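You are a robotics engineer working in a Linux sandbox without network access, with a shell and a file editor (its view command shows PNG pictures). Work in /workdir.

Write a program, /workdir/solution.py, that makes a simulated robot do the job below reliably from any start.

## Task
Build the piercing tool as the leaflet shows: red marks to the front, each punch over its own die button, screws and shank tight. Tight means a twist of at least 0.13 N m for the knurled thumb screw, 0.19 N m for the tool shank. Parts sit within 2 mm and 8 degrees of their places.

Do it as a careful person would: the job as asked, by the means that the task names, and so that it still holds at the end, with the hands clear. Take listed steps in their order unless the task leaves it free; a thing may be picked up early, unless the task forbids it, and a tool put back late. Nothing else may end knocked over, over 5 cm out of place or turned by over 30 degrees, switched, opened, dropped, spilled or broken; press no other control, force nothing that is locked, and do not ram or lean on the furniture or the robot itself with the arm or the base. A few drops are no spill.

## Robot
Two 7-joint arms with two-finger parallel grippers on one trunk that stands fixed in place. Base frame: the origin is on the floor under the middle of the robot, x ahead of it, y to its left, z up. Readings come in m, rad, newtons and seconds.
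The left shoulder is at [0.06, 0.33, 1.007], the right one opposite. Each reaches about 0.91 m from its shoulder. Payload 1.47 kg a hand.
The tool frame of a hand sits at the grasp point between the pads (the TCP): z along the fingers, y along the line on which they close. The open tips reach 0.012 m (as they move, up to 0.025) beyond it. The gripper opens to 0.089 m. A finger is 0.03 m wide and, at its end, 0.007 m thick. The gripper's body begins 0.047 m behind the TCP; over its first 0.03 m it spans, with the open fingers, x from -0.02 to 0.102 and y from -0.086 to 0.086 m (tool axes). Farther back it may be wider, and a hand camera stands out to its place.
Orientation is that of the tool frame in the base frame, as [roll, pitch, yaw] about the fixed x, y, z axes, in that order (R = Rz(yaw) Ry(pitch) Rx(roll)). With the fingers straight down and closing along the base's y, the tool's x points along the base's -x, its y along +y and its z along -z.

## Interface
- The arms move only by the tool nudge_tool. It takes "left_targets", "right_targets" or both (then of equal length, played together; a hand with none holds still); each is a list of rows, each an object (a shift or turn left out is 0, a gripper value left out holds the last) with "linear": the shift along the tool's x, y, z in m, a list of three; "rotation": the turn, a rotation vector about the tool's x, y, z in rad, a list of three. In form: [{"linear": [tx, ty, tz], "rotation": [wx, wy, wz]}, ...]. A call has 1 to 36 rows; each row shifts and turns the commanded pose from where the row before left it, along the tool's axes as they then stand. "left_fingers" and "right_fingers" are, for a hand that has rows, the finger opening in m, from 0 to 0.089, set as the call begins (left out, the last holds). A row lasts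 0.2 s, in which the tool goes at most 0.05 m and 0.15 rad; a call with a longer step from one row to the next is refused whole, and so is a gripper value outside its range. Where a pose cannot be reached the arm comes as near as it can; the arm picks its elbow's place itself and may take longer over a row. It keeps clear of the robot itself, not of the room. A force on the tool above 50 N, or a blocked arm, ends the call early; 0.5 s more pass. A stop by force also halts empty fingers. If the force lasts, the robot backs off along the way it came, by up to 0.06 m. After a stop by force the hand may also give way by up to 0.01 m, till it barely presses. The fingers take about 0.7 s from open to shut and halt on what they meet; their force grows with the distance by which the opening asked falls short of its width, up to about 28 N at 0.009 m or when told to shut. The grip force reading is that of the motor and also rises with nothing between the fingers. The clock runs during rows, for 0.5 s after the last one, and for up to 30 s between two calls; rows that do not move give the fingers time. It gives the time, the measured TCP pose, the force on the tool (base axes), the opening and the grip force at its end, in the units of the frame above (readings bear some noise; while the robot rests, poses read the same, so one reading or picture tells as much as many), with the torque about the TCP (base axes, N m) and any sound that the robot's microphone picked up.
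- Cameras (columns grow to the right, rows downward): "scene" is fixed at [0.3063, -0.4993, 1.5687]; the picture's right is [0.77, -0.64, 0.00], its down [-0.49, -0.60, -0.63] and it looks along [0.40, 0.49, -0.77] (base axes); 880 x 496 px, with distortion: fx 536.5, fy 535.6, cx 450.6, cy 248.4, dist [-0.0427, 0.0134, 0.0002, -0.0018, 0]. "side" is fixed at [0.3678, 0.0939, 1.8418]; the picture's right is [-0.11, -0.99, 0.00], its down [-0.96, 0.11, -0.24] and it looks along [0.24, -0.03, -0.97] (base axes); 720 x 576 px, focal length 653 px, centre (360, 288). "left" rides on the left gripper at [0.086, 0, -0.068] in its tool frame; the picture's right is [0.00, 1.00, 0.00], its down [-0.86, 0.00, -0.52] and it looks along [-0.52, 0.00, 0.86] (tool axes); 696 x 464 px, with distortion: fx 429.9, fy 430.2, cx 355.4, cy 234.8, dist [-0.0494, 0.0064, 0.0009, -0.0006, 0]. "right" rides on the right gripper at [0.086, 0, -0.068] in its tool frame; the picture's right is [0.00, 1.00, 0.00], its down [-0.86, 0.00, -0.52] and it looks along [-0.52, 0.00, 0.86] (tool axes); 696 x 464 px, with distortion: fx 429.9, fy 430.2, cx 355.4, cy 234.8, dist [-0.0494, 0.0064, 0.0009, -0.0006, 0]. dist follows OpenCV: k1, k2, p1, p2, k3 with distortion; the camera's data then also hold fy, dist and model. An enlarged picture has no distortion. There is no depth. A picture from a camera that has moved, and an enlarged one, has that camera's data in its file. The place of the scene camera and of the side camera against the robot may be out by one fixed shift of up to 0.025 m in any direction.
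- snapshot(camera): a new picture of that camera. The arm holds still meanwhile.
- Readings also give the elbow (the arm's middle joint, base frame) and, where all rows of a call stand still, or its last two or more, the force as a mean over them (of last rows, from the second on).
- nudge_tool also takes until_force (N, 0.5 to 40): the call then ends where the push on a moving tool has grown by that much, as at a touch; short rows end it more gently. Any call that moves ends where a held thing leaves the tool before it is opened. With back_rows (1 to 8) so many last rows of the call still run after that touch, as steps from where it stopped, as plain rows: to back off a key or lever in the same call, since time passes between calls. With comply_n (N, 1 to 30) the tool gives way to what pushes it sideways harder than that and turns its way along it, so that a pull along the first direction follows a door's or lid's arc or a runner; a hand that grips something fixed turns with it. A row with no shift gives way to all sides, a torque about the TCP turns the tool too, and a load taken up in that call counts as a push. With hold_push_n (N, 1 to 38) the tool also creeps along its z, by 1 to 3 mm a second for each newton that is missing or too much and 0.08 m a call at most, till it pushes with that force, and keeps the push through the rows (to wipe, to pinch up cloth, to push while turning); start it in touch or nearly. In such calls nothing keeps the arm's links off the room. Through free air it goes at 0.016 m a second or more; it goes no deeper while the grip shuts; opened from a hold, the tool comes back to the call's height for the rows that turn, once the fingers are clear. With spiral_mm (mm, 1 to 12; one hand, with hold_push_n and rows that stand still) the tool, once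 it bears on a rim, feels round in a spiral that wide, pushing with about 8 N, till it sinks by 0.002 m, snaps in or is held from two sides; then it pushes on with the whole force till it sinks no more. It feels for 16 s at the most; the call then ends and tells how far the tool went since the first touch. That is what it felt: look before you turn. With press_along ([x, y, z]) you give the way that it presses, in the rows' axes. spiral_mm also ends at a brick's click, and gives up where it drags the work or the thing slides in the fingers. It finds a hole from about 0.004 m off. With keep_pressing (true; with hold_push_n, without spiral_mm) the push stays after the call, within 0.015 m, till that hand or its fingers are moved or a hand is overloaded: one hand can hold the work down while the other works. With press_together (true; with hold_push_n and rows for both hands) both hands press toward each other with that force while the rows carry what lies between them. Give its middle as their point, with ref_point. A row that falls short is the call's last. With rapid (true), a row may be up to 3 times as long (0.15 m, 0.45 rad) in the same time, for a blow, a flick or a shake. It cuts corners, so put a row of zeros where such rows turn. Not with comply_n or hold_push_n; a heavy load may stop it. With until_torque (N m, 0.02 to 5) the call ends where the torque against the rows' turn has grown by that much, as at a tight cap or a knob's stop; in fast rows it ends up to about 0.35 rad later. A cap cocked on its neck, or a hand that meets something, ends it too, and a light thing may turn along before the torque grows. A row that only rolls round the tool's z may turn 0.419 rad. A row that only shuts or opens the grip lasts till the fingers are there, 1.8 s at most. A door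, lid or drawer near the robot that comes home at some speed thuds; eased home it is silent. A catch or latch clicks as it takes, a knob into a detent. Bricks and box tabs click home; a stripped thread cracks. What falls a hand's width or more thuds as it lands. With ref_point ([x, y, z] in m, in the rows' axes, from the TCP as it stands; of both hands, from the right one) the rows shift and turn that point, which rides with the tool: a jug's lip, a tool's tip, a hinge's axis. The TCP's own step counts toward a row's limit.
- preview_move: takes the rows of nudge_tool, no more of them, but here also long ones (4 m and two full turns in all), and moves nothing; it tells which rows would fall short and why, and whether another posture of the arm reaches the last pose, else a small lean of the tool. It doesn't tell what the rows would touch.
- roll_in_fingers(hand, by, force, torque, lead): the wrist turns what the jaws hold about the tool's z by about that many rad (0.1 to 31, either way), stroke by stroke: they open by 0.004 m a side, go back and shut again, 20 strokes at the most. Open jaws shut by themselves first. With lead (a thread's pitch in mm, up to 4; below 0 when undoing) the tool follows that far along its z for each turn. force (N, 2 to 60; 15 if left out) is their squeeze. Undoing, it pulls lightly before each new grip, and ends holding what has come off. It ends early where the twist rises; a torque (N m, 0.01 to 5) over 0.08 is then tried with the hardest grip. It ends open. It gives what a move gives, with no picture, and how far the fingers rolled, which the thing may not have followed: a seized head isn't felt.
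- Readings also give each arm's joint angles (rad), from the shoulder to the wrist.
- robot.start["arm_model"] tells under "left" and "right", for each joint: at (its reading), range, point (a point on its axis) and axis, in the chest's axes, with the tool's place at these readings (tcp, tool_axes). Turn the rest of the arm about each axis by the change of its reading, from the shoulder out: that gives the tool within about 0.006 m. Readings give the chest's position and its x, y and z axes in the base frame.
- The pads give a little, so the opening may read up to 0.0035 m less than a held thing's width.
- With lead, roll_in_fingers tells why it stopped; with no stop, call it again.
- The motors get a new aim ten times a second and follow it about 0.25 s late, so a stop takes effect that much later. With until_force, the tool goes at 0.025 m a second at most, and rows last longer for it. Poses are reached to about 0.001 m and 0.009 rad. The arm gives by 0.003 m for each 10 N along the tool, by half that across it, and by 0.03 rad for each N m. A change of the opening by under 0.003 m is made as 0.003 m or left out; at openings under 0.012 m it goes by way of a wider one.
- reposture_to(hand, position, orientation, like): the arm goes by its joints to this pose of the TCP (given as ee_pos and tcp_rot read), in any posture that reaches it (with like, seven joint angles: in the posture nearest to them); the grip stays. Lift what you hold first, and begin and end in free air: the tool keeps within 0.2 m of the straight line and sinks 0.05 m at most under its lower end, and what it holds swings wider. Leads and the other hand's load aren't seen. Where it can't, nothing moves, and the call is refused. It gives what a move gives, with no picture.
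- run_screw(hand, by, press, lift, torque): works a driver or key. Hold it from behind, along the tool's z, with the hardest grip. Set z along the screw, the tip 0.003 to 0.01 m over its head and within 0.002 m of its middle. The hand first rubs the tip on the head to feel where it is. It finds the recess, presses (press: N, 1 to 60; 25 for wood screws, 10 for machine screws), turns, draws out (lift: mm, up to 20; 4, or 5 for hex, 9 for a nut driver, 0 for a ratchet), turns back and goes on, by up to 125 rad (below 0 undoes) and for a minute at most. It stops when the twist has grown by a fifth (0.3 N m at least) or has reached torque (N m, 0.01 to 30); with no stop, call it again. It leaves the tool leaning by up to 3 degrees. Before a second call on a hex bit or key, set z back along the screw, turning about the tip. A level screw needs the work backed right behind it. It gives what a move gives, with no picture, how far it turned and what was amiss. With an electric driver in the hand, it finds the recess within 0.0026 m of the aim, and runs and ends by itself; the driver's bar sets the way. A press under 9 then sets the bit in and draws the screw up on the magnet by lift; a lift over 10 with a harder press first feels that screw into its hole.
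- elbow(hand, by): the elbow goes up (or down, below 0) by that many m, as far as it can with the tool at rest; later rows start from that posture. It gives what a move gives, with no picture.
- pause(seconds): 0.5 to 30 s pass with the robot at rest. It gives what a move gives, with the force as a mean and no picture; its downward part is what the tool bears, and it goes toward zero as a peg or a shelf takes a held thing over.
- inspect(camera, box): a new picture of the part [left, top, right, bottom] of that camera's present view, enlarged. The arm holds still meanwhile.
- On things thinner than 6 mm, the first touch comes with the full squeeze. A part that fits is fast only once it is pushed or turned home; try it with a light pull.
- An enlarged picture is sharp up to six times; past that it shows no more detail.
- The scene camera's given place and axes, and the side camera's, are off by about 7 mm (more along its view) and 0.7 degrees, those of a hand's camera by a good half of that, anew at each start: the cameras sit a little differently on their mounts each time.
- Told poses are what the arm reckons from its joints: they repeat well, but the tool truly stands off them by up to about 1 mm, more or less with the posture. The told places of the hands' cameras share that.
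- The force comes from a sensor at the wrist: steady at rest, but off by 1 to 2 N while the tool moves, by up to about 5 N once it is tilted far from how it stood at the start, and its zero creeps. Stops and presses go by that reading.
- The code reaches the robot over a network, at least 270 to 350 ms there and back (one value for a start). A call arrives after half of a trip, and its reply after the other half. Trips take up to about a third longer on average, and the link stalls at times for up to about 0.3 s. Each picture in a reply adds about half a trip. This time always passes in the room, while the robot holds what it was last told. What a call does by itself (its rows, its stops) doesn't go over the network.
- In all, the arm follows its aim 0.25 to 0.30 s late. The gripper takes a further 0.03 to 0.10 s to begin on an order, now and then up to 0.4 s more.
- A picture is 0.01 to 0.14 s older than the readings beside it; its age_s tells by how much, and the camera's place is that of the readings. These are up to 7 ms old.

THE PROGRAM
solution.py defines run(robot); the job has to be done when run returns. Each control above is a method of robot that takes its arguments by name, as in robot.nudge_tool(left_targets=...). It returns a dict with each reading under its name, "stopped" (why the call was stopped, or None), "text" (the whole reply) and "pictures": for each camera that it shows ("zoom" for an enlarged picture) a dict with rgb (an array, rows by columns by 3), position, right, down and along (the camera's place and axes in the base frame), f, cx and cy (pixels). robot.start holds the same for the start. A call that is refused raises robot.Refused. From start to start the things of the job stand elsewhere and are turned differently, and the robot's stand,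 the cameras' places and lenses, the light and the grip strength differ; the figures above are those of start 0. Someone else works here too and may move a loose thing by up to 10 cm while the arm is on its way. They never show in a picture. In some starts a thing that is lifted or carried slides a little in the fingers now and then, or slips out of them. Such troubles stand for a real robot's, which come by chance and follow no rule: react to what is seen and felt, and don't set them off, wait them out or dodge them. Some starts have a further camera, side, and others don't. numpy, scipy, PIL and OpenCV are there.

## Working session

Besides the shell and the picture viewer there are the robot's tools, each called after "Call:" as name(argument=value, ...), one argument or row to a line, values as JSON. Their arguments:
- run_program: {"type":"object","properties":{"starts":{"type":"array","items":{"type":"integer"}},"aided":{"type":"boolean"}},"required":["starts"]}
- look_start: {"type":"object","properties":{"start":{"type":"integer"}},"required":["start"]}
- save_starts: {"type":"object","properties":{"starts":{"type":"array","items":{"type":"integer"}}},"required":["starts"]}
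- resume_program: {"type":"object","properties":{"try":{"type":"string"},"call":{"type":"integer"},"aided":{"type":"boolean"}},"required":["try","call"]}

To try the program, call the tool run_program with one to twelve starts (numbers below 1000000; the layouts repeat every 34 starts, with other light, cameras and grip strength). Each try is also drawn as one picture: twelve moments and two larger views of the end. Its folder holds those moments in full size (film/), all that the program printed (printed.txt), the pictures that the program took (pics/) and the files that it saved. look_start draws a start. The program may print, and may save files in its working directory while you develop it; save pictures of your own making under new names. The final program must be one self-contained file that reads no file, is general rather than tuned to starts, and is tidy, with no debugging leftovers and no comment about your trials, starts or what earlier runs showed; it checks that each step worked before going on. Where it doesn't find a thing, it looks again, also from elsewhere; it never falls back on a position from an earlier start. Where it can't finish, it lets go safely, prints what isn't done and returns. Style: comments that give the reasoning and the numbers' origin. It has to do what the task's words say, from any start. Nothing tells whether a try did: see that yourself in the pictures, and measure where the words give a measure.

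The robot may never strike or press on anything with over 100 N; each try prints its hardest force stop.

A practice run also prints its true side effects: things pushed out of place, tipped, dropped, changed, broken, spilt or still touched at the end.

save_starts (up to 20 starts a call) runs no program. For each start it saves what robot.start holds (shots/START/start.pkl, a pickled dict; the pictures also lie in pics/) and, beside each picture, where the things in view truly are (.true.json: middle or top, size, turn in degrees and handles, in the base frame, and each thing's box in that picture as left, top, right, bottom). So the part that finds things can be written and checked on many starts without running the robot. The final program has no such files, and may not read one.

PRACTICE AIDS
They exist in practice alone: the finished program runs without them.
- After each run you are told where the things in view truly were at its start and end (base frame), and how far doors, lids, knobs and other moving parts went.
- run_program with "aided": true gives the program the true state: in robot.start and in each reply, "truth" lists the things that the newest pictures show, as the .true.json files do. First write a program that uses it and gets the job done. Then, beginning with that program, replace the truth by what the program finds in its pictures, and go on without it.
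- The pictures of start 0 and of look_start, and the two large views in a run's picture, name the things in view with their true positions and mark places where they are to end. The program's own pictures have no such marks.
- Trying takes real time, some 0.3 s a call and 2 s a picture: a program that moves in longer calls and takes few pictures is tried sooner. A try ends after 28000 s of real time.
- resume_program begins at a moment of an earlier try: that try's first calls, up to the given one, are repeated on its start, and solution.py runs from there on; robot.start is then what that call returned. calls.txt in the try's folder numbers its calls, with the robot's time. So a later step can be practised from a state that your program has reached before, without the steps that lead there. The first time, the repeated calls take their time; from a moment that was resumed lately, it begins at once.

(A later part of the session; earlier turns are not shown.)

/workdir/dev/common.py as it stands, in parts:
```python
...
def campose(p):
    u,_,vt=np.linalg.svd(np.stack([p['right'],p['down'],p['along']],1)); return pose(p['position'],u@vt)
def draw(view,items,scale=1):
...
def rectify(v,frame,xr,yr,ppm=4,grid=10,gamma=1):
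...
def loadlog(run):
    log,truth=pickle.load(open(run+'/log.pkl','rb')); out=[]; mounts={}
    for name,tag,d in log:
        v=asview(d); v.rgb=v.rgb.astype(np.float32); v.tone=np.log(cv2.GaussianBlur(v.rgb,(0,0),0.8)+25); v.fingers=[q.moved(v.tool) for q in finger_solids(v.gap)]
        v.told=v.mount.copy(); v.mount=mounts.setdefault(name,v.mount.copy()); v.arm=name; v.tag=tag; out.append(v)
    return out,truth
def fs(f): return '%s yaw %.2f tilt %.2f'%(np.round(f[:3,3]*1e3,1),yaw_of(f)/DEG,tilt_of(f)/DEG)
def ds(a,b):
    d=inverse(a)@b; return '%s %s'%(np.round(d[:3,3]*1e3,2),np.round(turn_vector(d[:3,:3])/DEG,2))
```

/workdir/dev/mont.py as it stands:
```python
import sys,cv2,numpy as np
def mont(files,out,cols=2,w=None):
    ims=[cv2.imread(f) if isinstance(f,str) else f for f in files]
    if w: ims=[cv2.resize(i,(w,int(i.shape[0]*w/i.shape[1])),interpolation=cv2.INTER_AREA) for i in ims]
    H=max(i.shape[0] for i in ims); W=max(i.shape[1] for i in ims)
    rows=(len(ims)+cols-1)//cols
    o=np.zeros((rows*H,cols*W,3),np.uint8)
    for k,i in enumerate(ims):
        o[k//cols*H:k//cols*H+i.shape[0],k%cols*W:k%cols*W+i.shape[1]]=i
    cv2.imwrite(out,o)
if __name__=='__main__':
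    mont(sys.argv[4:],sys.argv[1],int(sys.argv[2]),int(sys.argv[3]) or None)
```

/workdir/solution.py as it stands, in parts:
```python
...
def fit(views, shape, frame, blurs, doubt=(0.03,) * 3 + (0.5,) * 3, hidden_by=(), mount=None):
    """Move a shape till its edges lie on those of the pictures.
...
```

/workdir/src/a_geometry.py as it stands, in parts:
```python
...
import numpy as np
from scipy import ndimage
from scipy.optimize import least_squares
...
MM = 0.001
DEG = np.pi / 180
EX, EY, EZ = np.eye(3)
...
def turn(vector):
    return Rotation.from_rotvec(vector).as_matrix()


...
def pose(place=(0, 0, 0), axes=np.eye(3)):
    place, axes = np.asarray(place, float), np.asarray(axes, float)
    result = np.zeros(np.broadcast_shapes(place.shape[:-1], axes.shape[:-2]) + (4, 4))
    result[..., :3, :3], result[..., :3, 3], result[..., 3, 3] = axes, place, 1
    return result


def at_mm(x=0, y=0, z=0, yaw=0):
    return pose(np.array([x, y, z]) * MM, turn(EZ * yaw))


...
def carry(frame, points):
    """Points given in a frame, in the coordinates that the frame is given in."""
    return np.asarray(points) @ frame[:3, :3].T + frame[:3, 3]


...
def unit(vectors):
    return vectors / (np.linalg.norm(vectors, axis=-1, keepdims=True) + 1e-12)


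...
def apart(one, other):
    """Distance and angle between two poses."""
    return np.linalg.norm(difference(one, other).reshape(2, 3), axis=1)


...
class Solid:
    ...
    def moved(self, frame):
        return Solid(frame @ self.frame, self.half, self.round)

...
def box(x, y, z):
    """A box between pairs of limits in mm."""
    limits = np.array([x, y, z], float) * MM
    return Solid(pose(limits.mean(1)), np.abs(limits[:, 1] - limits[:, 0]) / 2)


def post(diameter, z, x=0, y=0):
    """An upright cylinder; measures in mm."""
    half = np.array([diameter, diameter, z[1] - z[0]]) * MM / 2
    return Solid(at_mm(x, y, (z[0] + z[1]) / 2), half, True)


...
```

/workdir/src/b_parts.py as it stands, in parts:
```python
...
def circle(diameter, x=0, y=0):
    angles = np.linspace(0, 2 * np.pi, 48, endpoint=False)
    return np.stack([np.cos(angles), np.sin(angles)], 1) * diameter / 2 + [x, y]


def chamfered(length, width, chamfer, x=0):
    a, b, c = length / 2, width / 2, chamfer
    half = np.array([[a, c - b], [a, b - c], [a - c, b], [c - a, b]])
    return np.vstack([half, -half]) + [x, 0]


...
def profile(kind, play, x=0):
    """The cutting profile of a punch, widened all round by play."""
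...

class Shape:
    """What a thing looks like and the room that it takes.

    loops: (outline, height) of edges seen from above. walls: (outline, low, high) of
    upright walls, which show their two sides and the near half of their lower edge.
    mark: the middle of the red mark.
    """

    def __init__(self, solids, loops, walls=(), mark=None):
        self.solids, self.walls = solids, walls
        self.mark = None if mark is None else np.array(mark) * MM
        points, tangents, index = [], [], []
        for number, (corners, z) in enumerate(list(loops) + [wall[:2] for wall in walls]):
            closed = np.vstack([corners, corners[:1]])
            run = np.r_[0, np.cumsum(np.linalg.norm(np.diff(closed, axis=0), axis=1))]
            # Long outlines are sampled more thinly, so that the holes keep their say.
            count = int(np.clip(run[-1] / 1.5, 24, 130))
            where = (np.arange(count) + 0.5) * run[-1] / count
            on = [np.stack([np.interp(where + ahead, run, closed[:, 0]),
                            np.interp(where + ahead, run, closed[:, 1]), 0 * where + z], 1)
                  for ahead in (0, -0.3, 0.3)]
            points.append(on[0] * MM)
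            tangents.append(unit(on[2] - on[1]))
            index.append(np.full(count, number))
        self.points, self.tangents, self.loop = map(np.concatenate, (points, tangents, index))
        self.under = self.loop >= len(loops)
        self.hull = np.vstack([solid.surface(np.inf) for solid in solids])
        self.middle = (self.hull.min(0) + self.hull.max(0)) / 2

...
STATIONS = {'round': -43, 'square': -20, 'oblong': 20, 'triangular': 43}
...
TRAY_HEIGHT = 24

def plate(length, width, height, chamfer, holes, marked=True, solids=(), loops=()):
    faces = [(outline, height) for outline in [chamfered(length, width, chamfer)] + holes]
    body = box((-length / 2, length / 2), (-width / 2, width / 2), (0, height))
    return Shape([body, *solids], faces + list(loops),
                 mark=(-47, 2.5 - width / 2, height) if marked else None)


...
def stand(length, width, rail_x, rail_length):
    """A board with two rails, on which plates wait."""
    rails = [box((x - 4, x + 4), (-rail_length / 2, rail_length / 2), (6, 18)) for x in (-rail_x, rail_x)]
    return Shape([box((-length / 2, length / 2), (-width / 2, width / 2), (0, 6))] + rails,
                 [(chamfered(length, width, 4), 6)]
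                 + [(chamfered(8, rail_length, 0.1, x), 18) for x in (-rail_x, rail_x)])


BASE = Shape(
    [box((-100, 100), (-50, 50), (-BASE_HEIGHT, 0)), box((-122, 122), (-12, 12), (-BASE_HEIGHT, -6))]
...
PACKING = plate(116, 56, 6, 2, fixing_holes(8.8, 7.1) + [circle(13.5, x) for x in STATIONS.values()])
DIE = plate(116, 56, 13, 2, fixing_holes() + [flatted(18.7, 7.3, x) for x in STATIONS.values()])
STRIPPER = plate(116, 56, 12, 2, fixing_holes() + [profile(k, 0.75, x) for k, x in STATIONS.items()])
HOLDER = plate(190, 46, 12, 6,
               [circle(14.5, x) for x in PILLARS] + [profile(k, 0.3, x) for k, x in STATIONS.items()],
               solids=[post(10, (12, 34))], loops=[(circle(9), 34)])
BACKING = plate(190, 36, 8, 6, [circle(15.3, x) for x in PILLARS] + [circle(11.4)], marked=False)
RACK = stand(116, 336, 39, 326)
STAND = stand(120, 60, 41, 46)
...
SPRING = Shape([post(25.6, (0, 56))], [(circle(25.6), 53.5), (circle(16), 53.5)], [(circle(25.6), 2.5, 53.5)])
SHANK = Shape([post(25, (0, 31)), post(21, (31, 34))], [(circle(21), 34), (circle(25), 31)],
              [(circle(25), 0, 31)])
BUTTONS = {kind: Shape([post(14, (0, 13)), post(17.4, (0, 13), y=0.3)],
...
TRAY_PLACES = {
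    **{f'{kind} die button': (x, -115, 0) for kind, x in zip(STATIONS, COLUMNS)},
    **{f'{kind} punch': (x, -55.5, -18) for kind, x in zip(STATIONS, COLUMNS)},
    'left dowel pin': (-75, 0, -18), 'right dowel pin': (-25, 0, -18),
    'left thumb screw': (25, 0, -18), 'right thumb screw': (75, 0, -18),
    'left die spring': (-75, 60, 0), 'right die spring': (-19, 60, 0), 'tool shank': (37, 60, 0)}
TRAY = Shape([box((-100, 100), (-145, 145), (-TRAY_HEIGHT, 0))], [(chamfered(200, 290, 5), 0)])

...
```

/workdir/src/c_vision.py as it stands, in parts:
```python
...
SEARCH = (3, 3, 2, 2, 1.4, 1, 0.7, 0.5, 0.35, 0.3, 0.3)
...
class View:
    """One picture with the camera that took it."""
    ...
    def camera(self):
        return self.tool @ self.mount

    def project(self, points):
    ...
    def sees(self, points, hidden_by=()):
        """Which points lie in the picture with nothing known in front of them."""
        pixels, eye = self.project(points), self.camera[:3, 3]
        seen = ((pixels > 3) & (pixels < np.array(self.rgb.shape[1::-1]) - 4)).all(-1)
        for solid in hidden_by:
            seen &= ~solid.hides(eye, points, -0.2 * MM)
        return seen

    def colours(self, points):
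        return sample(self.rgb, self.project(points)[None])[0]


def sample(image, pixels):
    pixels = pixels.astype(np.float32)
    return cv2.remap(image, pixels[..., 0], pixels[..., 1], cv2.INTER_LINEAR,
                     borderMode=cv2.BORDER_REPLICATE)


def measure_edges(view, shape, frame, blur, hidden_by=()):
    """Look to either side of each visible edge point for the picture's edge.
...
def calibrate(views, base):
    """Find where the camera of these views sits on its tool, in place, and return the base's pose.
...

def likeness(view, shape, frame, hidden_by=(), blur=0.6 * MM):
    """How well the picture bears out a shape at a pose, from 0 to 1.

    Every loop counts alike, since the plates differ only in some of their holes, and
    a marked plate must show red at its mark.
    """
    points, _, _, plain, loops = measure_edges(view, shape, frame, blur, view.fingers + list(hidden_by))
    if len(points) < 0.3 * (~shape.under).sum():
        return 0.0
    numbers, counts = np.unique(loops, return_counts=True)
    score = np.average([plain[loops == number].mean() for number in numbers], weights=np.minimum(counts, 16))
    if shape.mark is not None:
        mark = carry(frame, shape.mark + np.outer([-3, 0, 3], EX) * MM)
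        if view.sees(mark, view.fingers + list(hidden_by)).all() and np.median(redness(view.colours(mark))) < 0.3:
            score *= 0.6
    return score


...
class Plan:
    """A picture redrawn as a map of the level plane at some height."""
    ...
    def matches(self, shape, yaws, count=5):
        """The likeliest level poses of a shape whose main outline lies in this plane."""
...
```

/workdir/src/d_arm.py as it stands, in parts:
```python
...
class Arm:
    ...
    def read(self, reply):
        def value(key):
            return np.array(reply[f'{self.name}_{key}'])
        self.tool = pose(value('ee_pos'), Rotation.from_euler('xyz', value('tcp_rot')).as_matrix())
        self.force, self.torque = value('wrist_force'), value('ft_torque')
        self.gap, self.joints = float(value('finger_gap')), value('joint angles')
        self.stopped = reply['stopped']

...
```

View /workdir/v/a.png

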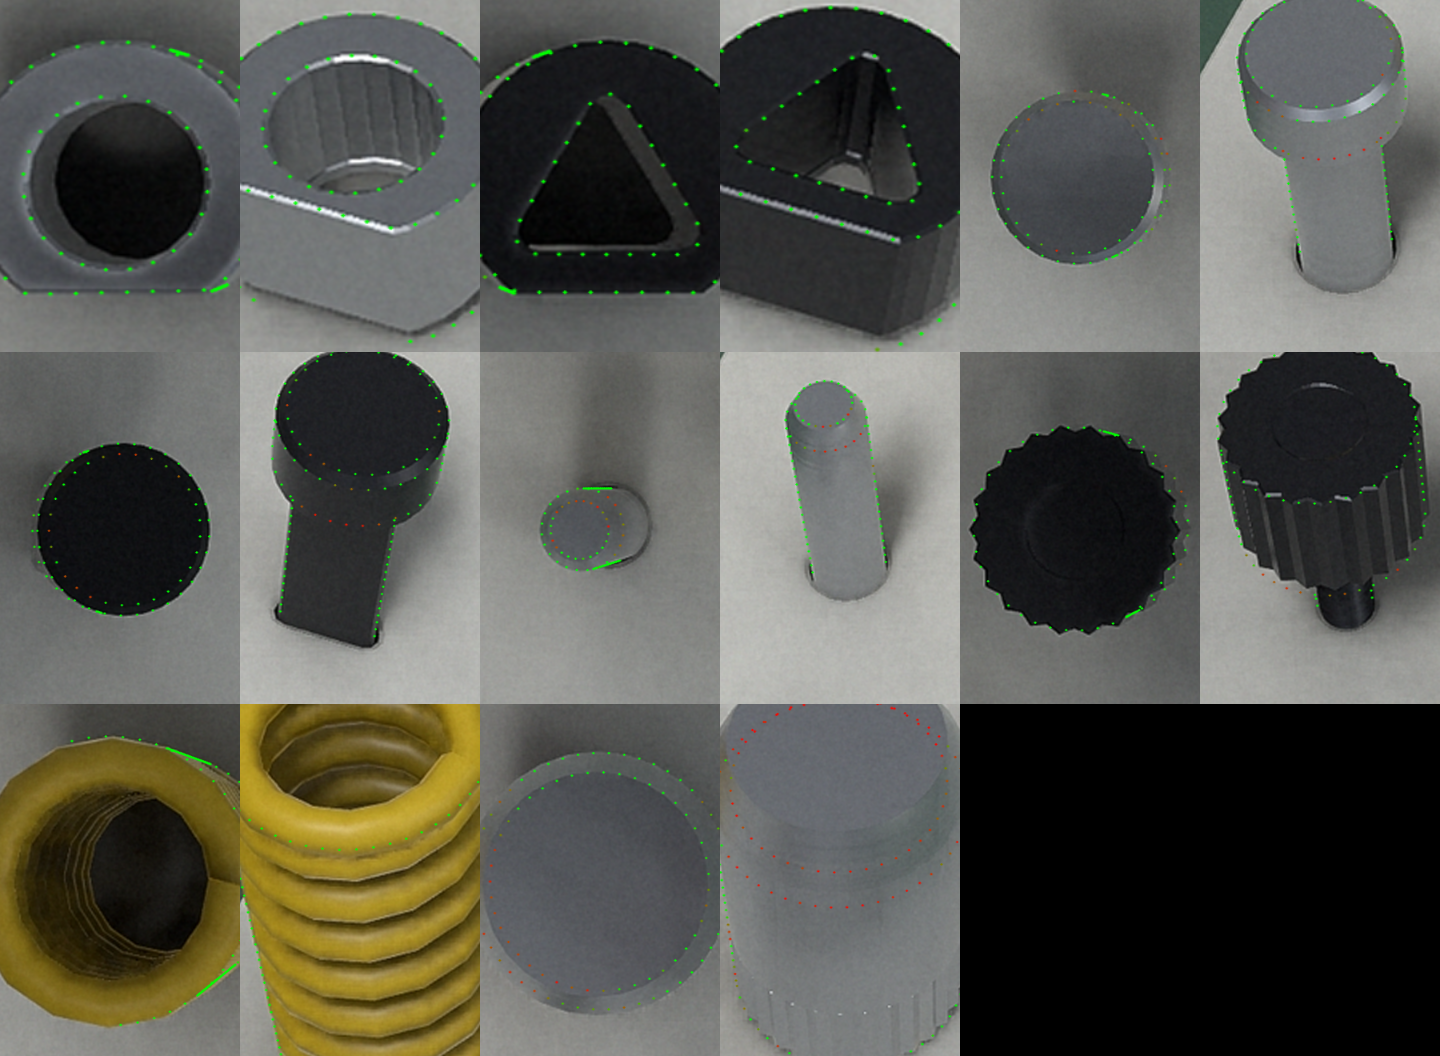

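```bash
cd /workdir; cat > dev/m8.py <<'E'
from common import *
log=pickle.load(open('/workdir/runs/004_start2/log.pkl','rb'))
F,mount=pickle.load(open('/tmp/tray.pkl','rb'))
V={}
for p in log:
    if p['tag'].startswith('tray'):
        v=View(p,campose(p),mount,0.089); v.fingers=[]; V.setdefault(p['tag'],[]).append(v)
F=F@at_mm(0,15)
hid=[q.moved(F) for q in TRAY.solids]
for H in (36,38,40,42):
    s=Shape([post(25,(0,H-3)),post(21,(H-3,H))],[(circle(21),H),(circle(25),H-3)],[(circle(25),0,H-3)])
    g=F@at_mm(40,60,0); r=fit(V['tray31'],s,g,SEARCH[4:]+(0.2,0.2),[0.005,0.005,1e-4]+[0.001,0.001,0.1],hid); print(H,ds(g,r.frame),round(r.support,2))
    if H==40: R=r.frame; S=s
a=[draw(v,[(S,R,hid)]) for v in V['tray31']]
v=V['tray'][0]
a.append(rectify(v,F,(-110,110),(-160,130),1.9))
a.append(rectify(V['tray31'][1],F,(10,110),(20,120),5))
mont(a,'v/a.png',2)
E
python3 dev/m8.py
```

```text
36 [-0.22 -0.02  0.01] [ 0.    0.   -0.02] 0.31
38 [-0.22 -0.12  0.01] [ 0.   -0.    0.58] 0.36
40 [-0.23 -0.2   0.01] [ 0.   -0.   -0.74] 0.39
42 [-0.17 -0.14  0.02] [0.   0.   0.84] 0.5
```

View /workdir/v/a.png

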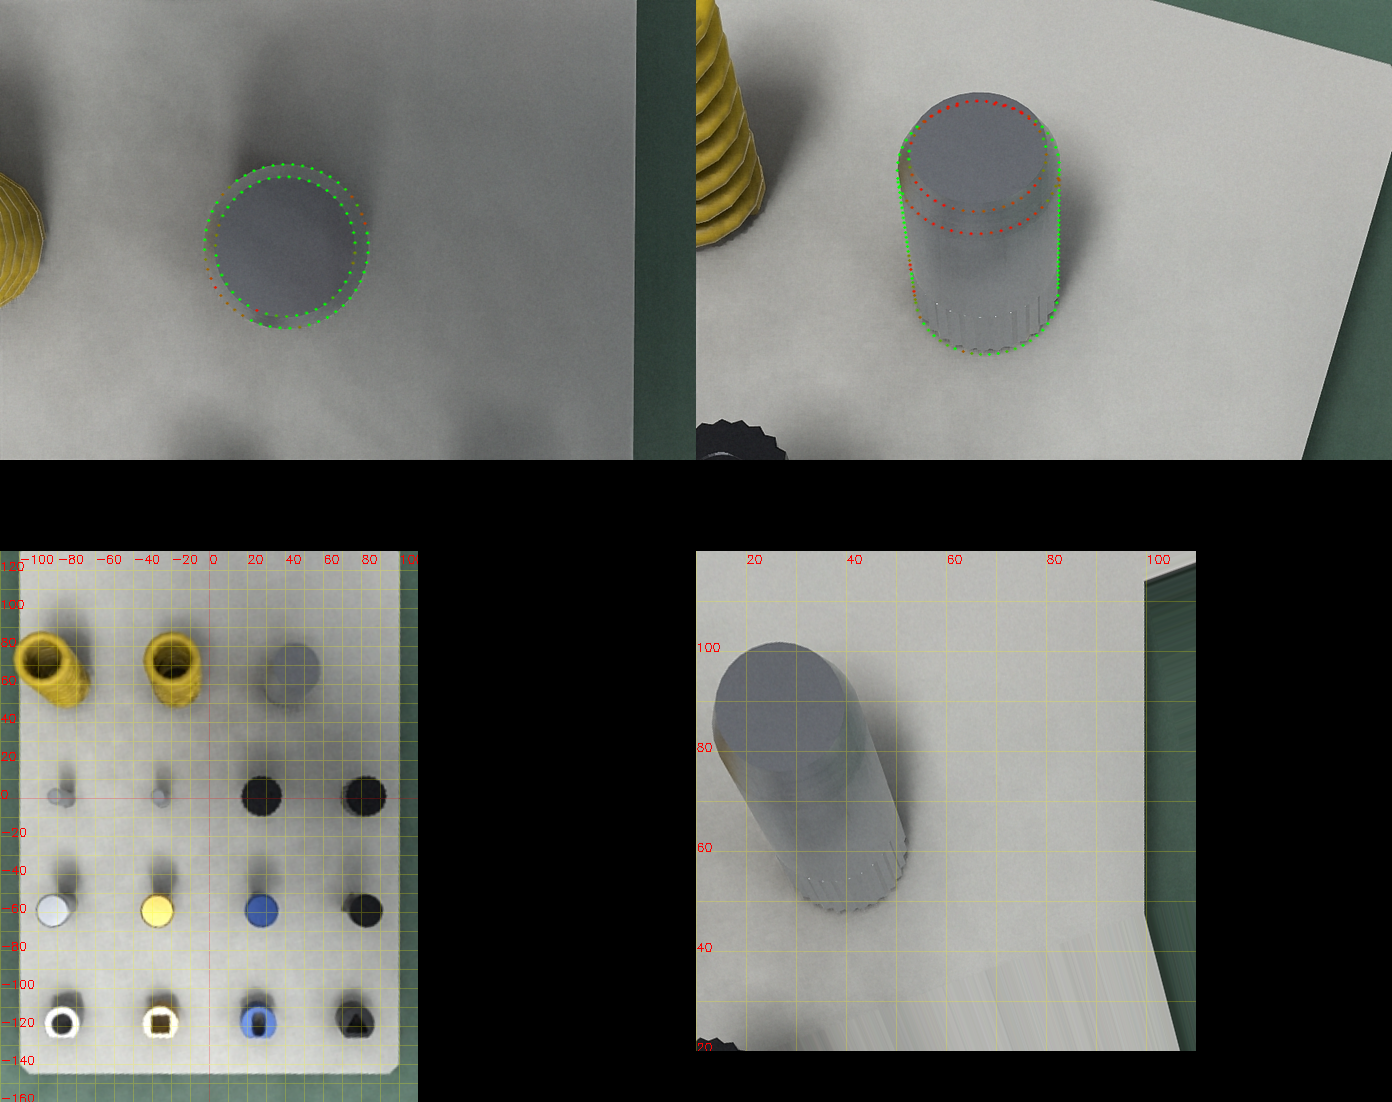

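```bash
cd /workdir; python3 - <<'E'
p='src/b_parts.py'; s=open(p).read()
s=s.replace("""SHANK = Shape([post(25, (0, 31)), post(21, (31, 34))], [(circle(21), 34), (circle(25), 31)],
              [(circle(25), 0, 31)])""","""SHANK = Shape([post(25, (0, 39)), post(21, (39, 42))], [(circle(21), 42), (circle(25), 39)],
              [(circle(25), 0, 39)])""").replace("(-19, 60, 0), 'tool shank': (37, 60, 0)","(-17, 60, 0), 'tool shank': (40, 60, 0)")
open(p,'w').write(s)
E
cat > dev/m9.py <<'E'
from common import *
vs,truth=loadlog('runs/009_start0')
for arm in ('left','right'):
    base=calibrate([v for v in vs if v.arm==arm and v.tag in ('base','first')],at_mm(712,30,762,-90*DEG))
S=[v for v in vs if v.tag in('first','survey')]
items=[]
for name,shape,h,span in [('pack',PACKING,.764,360),('die',DIE,.762,360),('strip',STRIPPER,.762,360),('hold',HOLDER,.762,360),('back',BACKING,.766,180),('rack',RACK,.746,180),('stand',STAND,.746,180),('tray',TRAY,.764,180)]:
    t=time.time(); c=[]
    for v in S:
        if (v.arm=='right')!=(name=='tray'): continue
        for f in Plan(v,h).matches(shape,np.arange(0,span,4)*DEG,3):
            f=fit([v],shape,f,SEARCH[1:8],(.01,.01,.01,.1,.1,.1)).frame
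            c.append((likeness(v,shape,f),f))
    c.sort(key=lambda a:-a[0]); print(name,round(time.time()-t,1))
    for s,f in c[:4]: print('   ',round(s,2),fs(f))
    f=fit(S,shape,c[0][1],SEARCH); print('  =>',fs(f.frame),round(f.support,2)); items.append((shape,f.frame))
mont([draw(v,items) for v in S[1:]],'v/a.png',2)
E
python3 dev/m9.py
```

```text
pack 7.1
    0.82 [603.8 369.  756.1] yaw -92.93 tilt 2.01
    0.74 [603.6 368.7 755.3] yaw -92.62 tilt 0.60
    0.73 [603.8 368.3 757.3] yaw -93.19 tilt 1.74
    0.63 [824.4 139.2 759.1] yaw -85.17 tilt 0.83
  => [603.8 369.1 756.6] yaw -92.93 tilt 1.80 0.77
die 7.0
    0.81 [825.3 137.  747.1] yaw -84.71 tilt 2.78
    0.77 [828.4 132.4 741.2] yaw -85.77 tilt 2.73
    0.69 [828.3 135.9 746.8] yaw -85.36 tilt 0.11
    0.64 [829.1 132.  742.5] yaw -85.64 tilt 4.20
  => [829.  132.6 740.4] yaw -85.19 tilt 0.40 0.73
strip 6.8
    0.76 [603.9 369.3 749.9] yaw -92.58 tilt 1.79
    0.75 [603.6 368.6 750.6] yaw -93.00 tilt 1.23
    0.74 [746.1 267.5 752.6] yaw 33.54 tilt 6.35
    0.73 [746.8 270.4 748.4] yaw 31.12 tilt 8.07
  => [603.7 369.2 750.3] yaw -92.76 tilt 1.49 0.75
hold 6.5
    0.77 [749.3 460.1 751.1] yaw 134.15 tilt 6.58
    0.63 [749.8 460.3 751.5] yaw 134.41 tilt 2.71
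    0.42 [745.9 268.3 749.3] yaw 30.79 tilt 1.62
    0.37 [750.2 460.  750.1] yaw -45.23 tilt 4.97
  => [749.7 460.2 750.4] yaw 134.25 tilt 5.88 0.76
back 4.3
    0.85 [556.2 121.9 757.7] yaw 96.48 tilt 0.85
    0.84 [555.3 121.7 755.1] yaw 96.03 tilt 1.44
    0.48 [ 920.9 -117.   760.6] yaw 94.16 tilt 1.13
    0.46 [566.  122.  755.1] yaw 87.60 tilt 2.32
  => [556.1 121.9 757. ] yaw 96.43 tilt 0.22 0.8
rack 5.2
    0.72 [797.2 353.5 746.2] yaw 87.26 tilt 0.32
    0.72 [800.1 358.3 741. ] yaw 87.66 tilt 1.69
    0.69 [739.3 356.7 745.4] yaw 87.12 tilt 0.52
    0.67 [742.2 358.9 743.7] yaw 87.31 tilt 1.15
  => [799.4 352.2 747.8] yaw 87.20 tilt 0.17 0.45
stand 4.5
    0.69 [659.  361.4 742.9] yaw 87.99 tilt 3.06
    0.68 [662.2 362.4 742.2] yaw 87.17 tilt 2.90
    0.64 [868.2 355.4 738.4] yaw 86.67 tilt 1.62
    0.63 [868.1 353.2 740.7] yaw 86.84 tilt 2.65
  => [661.8 365.9 737.2] yaw 87.30 tilt 1.79 0.52
tray 1.9
    0.98 [ 683.5 -224.   763.5] yaw 78.09 tilt 0.21
    0.83 [ 692.9 -225.7  763.2] yaw 78.08 tilt 0.16
    0.54 [ 718.2 -277.1  763. ] yaw 168.01 tilt 0.38
    0.54 [ 641.1 -214.9  763.1] yaw 78.07 tilt 0.07
  => [ 683.2 -224.2  763.2] yaw 78.06 tilt 0.82 0.78
```

View /workdir/v/a.png

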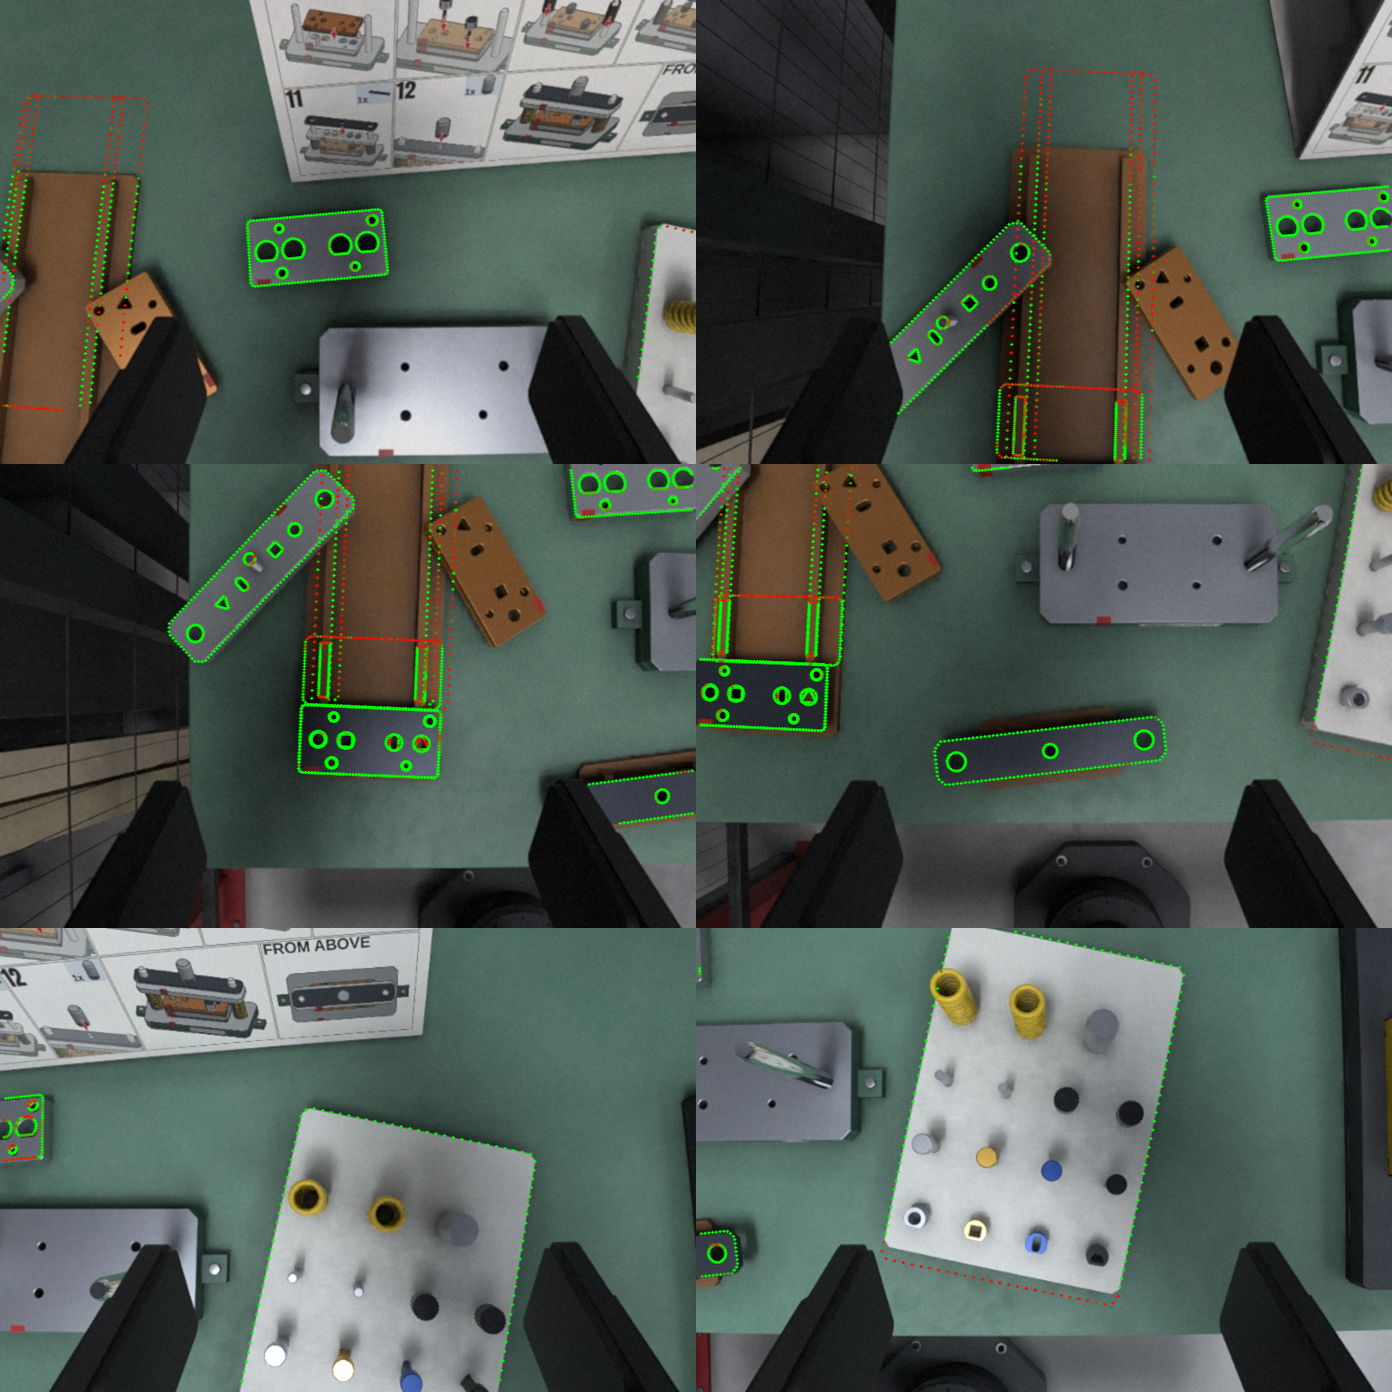

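```bash
cd /workdir; python3 - <<'E'
p='src/b_parts.py'; s=open(p).read()
s=s.replace('''    mark: the middle of the red mark.
    """

    def __init__(self, solids, loops, walls=(), mark=None):
        self.solids, self.walls = solids, walls
''','''    mark: the middle of the red mark. hue: the colour of the face within the first loop.
    """

    def __init__(self, solids, loops, walls=(), mark=None, hue=GREY):
        self.solids, self.walls, self.hue = solids, walls, hue
''')
s=s.replace("class Shape:","RED, WARM, GREY = range(3)\n\n\nclass Shape:")
s=s.replace('''        self.hull =''','''        rim = self.loop == 0
        self.face = self.points[rim] + 3 * MM * np.cross(EZ, self.tangents[rim])
        self.hull =''')
s=s.replace("marked=True, solids=(), loops=()):","marked=True, solids=(), loops=(), hue=GREY):").replace("height) if marked else None)","height) if marked else None, hue=hue)")
s=s.replace("[profile(k, 0.75, x) for k, x in STATIONS.items()])","[profile(k, 0.75, x) for k, x in STATIONS.items()],\n                 hue=WARM)")
s=s.replace("for x in (-rail_x, rail_x)])\n\n\nBASE","for x in (-rail_x, rail_x)], hue=WARM)\n\n\nBASE")
s=s.replace("(x, -115, 0)","(x, -110, 0)").replace("(x, -55.5, -18)","(x, -50.5, -18)").replace(", 0, -18)",", 5, -18)").replace(", 60, 0)",", 65, 0)")
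s=s.replace("TRAY = Shape([box((-100, 100), (-145, 145), (-TRAY_HEIGHT, 0))], [(chamfered(200, 290, 5), 0)])",
'''TRAY = Shape([box((-100, 100), (-140, 140), (-TRAY_HEIGHT, 0))], [(chamfered(200, 280, 4), 0)])
# The leaflet is known by its foot; it leans back by 29 degrees.
LEAFLET = Shape([box((-225, 225), (-3, 100), (0, 310)).moved(pose(axes=turn(-29 * DEG * EX)))],
                [(np.array([[-213, 0], [213, 0]]), 0)])
LEAFLET.face = np.linspace([-0.213, 0.002, 0.004], [0.213, 0.002, 0.004], 40)''')
open(p,'w').write(s)

p='src/c_vision.py'; s=open(p).read()
s=s[:s.index("def likeness(")]+'''def likeness(views, shape, frame, hidden_by=(), blur=0.6 * MM):
    """How well the pictures bear out a shape at a pose, from 0 to 1.

    Every loop counts alike, since the plates differ only in some of their holes. The
    face must have its colour, and a marked plate must show red at its mark.
    """
    edges, tints = [], {shape.hue: [], RED: []}
    for view in views:
        screens = view.fingers + list(hidden_by)
        edges.append(measure_edges(view, shape, frame, blur, screens)[3:])
        for hue, points in ((shape.hue, shape.face), (RED, shape.mark)):
            if hue is not None and points is not None:
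                points = carry(frame, points)
                tints[hue] += list(hues(view.colours(points))[view.sees(points, screens), hue])
    plain, loops = map(np.concatenate, zip(*edges))
    if len(plain) < 0.3 * (~shape.under).sum():
        return 0.0
    numbers, counts = np.unique(loops, return_counts=True)
    score = np.average([plain[loops == number].mean() for number in numbers], weights=np.minimum(counts, 16))
    return score * np.prod([min(1, 0.5 + np.mean(tint)) for tint in tints.values() if tint])


def hues(rgb):
    """How RED, how WARM (brass, brown board) and how GREY colours are; the green table is none of them."""
    red, green, blue = np.moveaxis(np.log(rgb + 10), -1, 0)
    warm = np.clip((red - blue - 0.3) / 0.2, 0, 1)
    return np.stack([np.clip((red - green - 1.2 * np.abs(green - blue) - 0.2) / 0.3, 0, 1), warm,
                     np.clip((0.18 - green + (red + blue) / 2) / 0.1, 0, 1) * (1 - warm)], -1)


class Plan:
    """Pictures redrawn as one map of the level plane at some height, each spot from its steepest view."""
    CELL = 2 * MM

    def __init__(self, views, height, low=(0.42, -0.56), high=(1.08, 0.64)):
        counts = 2 * np.rint(np.subtract(high, low) / self.CELL).astype(int)
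        x, y = np.meshgrid(*[start + np.arange(count) * self.CELL / 2 for start, count in zip(low, counts)])
        fine = np.stack([x, y, 0 * x + height], -1)
        self.points = (fine[::2, ::2] + fine[1::2, 1::2]) / 2
        self.layers = np.zeros(self.points.shape[:2] + (5,), np.float32)
        self.rgb = np.zeros(self.points.shape, np.float32)
        steepest = np.zeros(self.points.shape[:2])
        for view in views:
            # Edges are taken at twice the map's grain, with their direction as a doubled angle.
            pixels = view.project(fine)
            tone = sample(view.tone, pixels)
            slope = cv2.Sobel(tone, -1, 1, 0) / 4 + 1j * cv2.Sobel(tone, -1, 0, 1) / 4
            edge = (slope ** 2).sum(2)
            edge = edge / (np.abs(edge) + 0.15 ** 2)
            layers = cv2.resize(np.dstack([edge.real, edge.imag, sample(view.rgb, pixels)]).astype(np.float32),
                                None, fx=0.5, fy=0.5, interpolation=cv2.INTER_AREA)
            steep = unit(view.camera[:3, 3] - self.points)[..., 2]
            better = steep > steepest
            better[better] = view.sees(self.points[better])
            better[better] = view.sees(self.points[better], view.fingers)
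            steepest[better], self.rgb[better] = steep[better], layers[better, 2:]
            self.layers[better] = np.hstack([layers[better, :2], hues(layers[better, 2:])])
        self.seen = steepest > 0
        self.layers[..., 2 + RED] = cv2.dilate(self.layers[..., 2 + RED], np.ones((3, 3)))
        self.layers = cv2.GaussianBlur(self.layers, (0, 0), 0.7)

    def matches(self, shape, yaws, count=5):
        """The likeliest level poses of a shape whose first loop lies in this plane."""
        points, tangents = shape.points[~shape.under], shape.tangents[~shape.under]
        half = int(np.linalg.norm(points[:, :2], axis=1).max() / self.CELL) + 3
        size = [fft.next_fast_len(length + 2 * half, True) for length in self.seen.shape]
        spectrum = fft.rfft2(np.moveaxis(self.layers, 2, 0), size)
        found = []
        for yaw in yaws:
            spin = np.exp(1j * yaw)
            edge = -(tangents[:, :2] @ [1, 1j] * spin) ** 2
            marks = [(0, points, edge.real), (1, points, edge.imag), (2 + shape.hue, shape.face, 0.3)]
            scores = 0
            for layer, where, weight in marks + [(2 + RED, shape.mark, 0.15)] * (shape.mark is not None):
                cells = -where[:, :2] @ [1, 1j] * spin / self.CELL
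                pattern = np.zeros(size, np.float32)
                np.add.at(pattern, (np.rint(cells.imag).astype(int), np.rint(cells.real).astype(int)),
                          weight / len(where))
                scores = scores + spectrum[layer] * fft.rfft2(pattern)
            scores = fft.irfft2(scores, size)[:self.seen.shape[0], :self.seen.shape[1]].copy()
            for _ in range(3):
                _, score, _, cell = cv2.minMaxLoc(scores)
                cv2.circle(scores, cell, 8, -1, -1)
                found.append((score, self.points[cell[1], cell[0]], yaw))
        best = []
        for _, place, yaw in sorted(found, key=lambda match: -match[0]):
            frame = pose(place - points[0, 2] * EZ, turn(yaw * EZ))
            if all(np.any(apart(frame, other) > (10 * MM, 20 * DEG)) for other in best):
                best.append(frame)
            if len(best) == count:
                break
        return best
'''
open(p,'w').write(s)
p='src/a_geometry.py'; s=open(p).read(); s=s.replace("from scipy import ndimage","from scipy import fft, ndimage"); open(p,'w').write(s)
p='src/b_parts.py'; s=open(p).read()
s=s.replace("self.mark = None if mark is None else np.array(mark) * MM","self.mark = None if mark is None else (mark + np.outer([-3, 0, 3], EX)) * MM"); open(p,'w').write(s)
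E
cat > dev/m9.py <<'E'
from common import *
vs,truth=loadlog('runs/009_start0')
for arm in ('left','right'):
    base=calibrate([v for v in vs if v.arm==arm and v.tag in ('base','first')],at_mm(712,30,762,-90*DEG))
S=[v for v in vs if v.tag in('first','survey')]
items=[]; t=time.time()
P={h:Plan(S,h) for h in (.742,.753,.767)}; print(time.time()-t)
for name,shape,hs,span in [('pack',PACKING,[.767],360),('die',DIE,[.753,.767],360),('strip',STRIPPER,[.753,.767],360),('hold',HOLDER,[.753,.767],360),('back',BACKING,[.767],180),('rack',RACK,[.742],180),('tray',TRAY,[.767],180),('leaf',LEAFLET,[.742],0)]:
    t=time.time(); c=[]
    for h in hs:
        for f in P[h].matches(shape,(np.arange(0,span,4) if span else np.arange(-130,-50,2))*DEG,3):
            f=fit(S,shape,f,SEARCH[1:8],(.01,.01,.01,.1,.1,.1) if span else (.01,.01,1e-3,1e-3,1e-3,.1)).frame
            c.append((likeness(S,shape,f),f))
    c.sort(key=lambda a:-a[0]); print(name,round(time.time()-t,1))
    for s,f in c[:4]: print('   ',round(s,2),fs(f))
    items.append((shape,c[0][1]))
p=P[.753]; im=p.rgb[...,::-1].copy()
for sh,f in items:
    for q in carry(f,sh.points): cv2.circle(im,(int((q[0]-.42)/.002),int((q[1]+.56)/.002)),0,(0,255,0))
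o=np.hstack([im,p.layers[...,2:][...,::-1]*255]).transpose(1,0,2)[::-1,::-1]
cv2.imwrite('v/a.png',cv2.resize(o,None,fx=1.6,fy=1.6))
E
python3 dev/m9.py
```

```text
3.8574166297912598
pack 0.7
    0.74 [603.8 369.  756.7] yaw -92.92 tilt 1.67
    0.38 [828.4 130.4 756.6] yaw -85.43 tilt 1.91
    0.31 [603.8 369.  756.7] yaw 87.02 tilt 1.70
die 1.5
    0.69 [829.4 132.6 739.7] yaw -85.08 tilt 0.83
    0.46 [604.6 369.6 753.4] yaw -93.13 tilt 4.93
    0.4 [602.6 367.  744.1] yaw -93.03 tilt 5.25
    0.39 [828.3 130.2 749.7] yaw -85.42 tilt 3.54
strip 1.4
    0.71 [746.  270.1 748.5] yaw 31.40 tilt 8.68
    0.45 [744.5 268.1 743.7] yaw 31.72 tilt 2.52
    0.38 [603.8 369.  750.5] yaw -92.72 tilt 1.30
    0.27 [829.3 132.7 740.5] yaw -85.03 tilt 1.39
hold 1.5
    0.71 [749.6 460.1 750.7] yaw 134.34 tilt 5.64
    0.51 [750.7 462.2 743.6] yaw 134.75 tilt 4.43
    0.29 [749.7 460.  750.8] yaw -45.62 tilt 5.64
    0.22 [751.3 462.1 742.3] yaw -45.30 tilt 3.94
back 0.4
    0.81 [556.1 121.9 757.1] yaw 96.43 tilt 0.11
    0.33 [746.2 457.5 757.5] yaw 134.55 tilt 3.82
    0.28 [ 693.1 -142.8  757.4] yaw 168.01 tilt 2.65
rack 0.6
    0.49 [800.2 360.6 737. ] yaw 87.29 tilt 2.42
    0.49 [717.3 365.  736.5] yaw 87.16 tilt 2.56
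    0.43 [732.5 360.9 736.3] yaw 87.57 tilt 1.87
tray 0.4
    0.9 [ 688.1 -225.2  763.4] yaw 78.02 tilt 0.74
    0.5 [622.8  30.  764.6] yaw 89.88 tilt 1.27
    0.33 [ 735.5 -194.   765.9] yaw 168.01 tilt 1.23
leaf 0.3
    0.0 [904.5 -57.5 742. ] yaw -86.00 tilt 0.00
    0.0 [902.5 -35.5 742. ] yaw -86.00 tilt 0.00
    0.0 [906.5 -85.5 742. ] yaw -86.00 tilt 0.00[ WARN:0@11.789] global loadsave.cpp:1063 imwrite_ Unsupported depth image for selected encoder is fallbacked to CV_8U.
```

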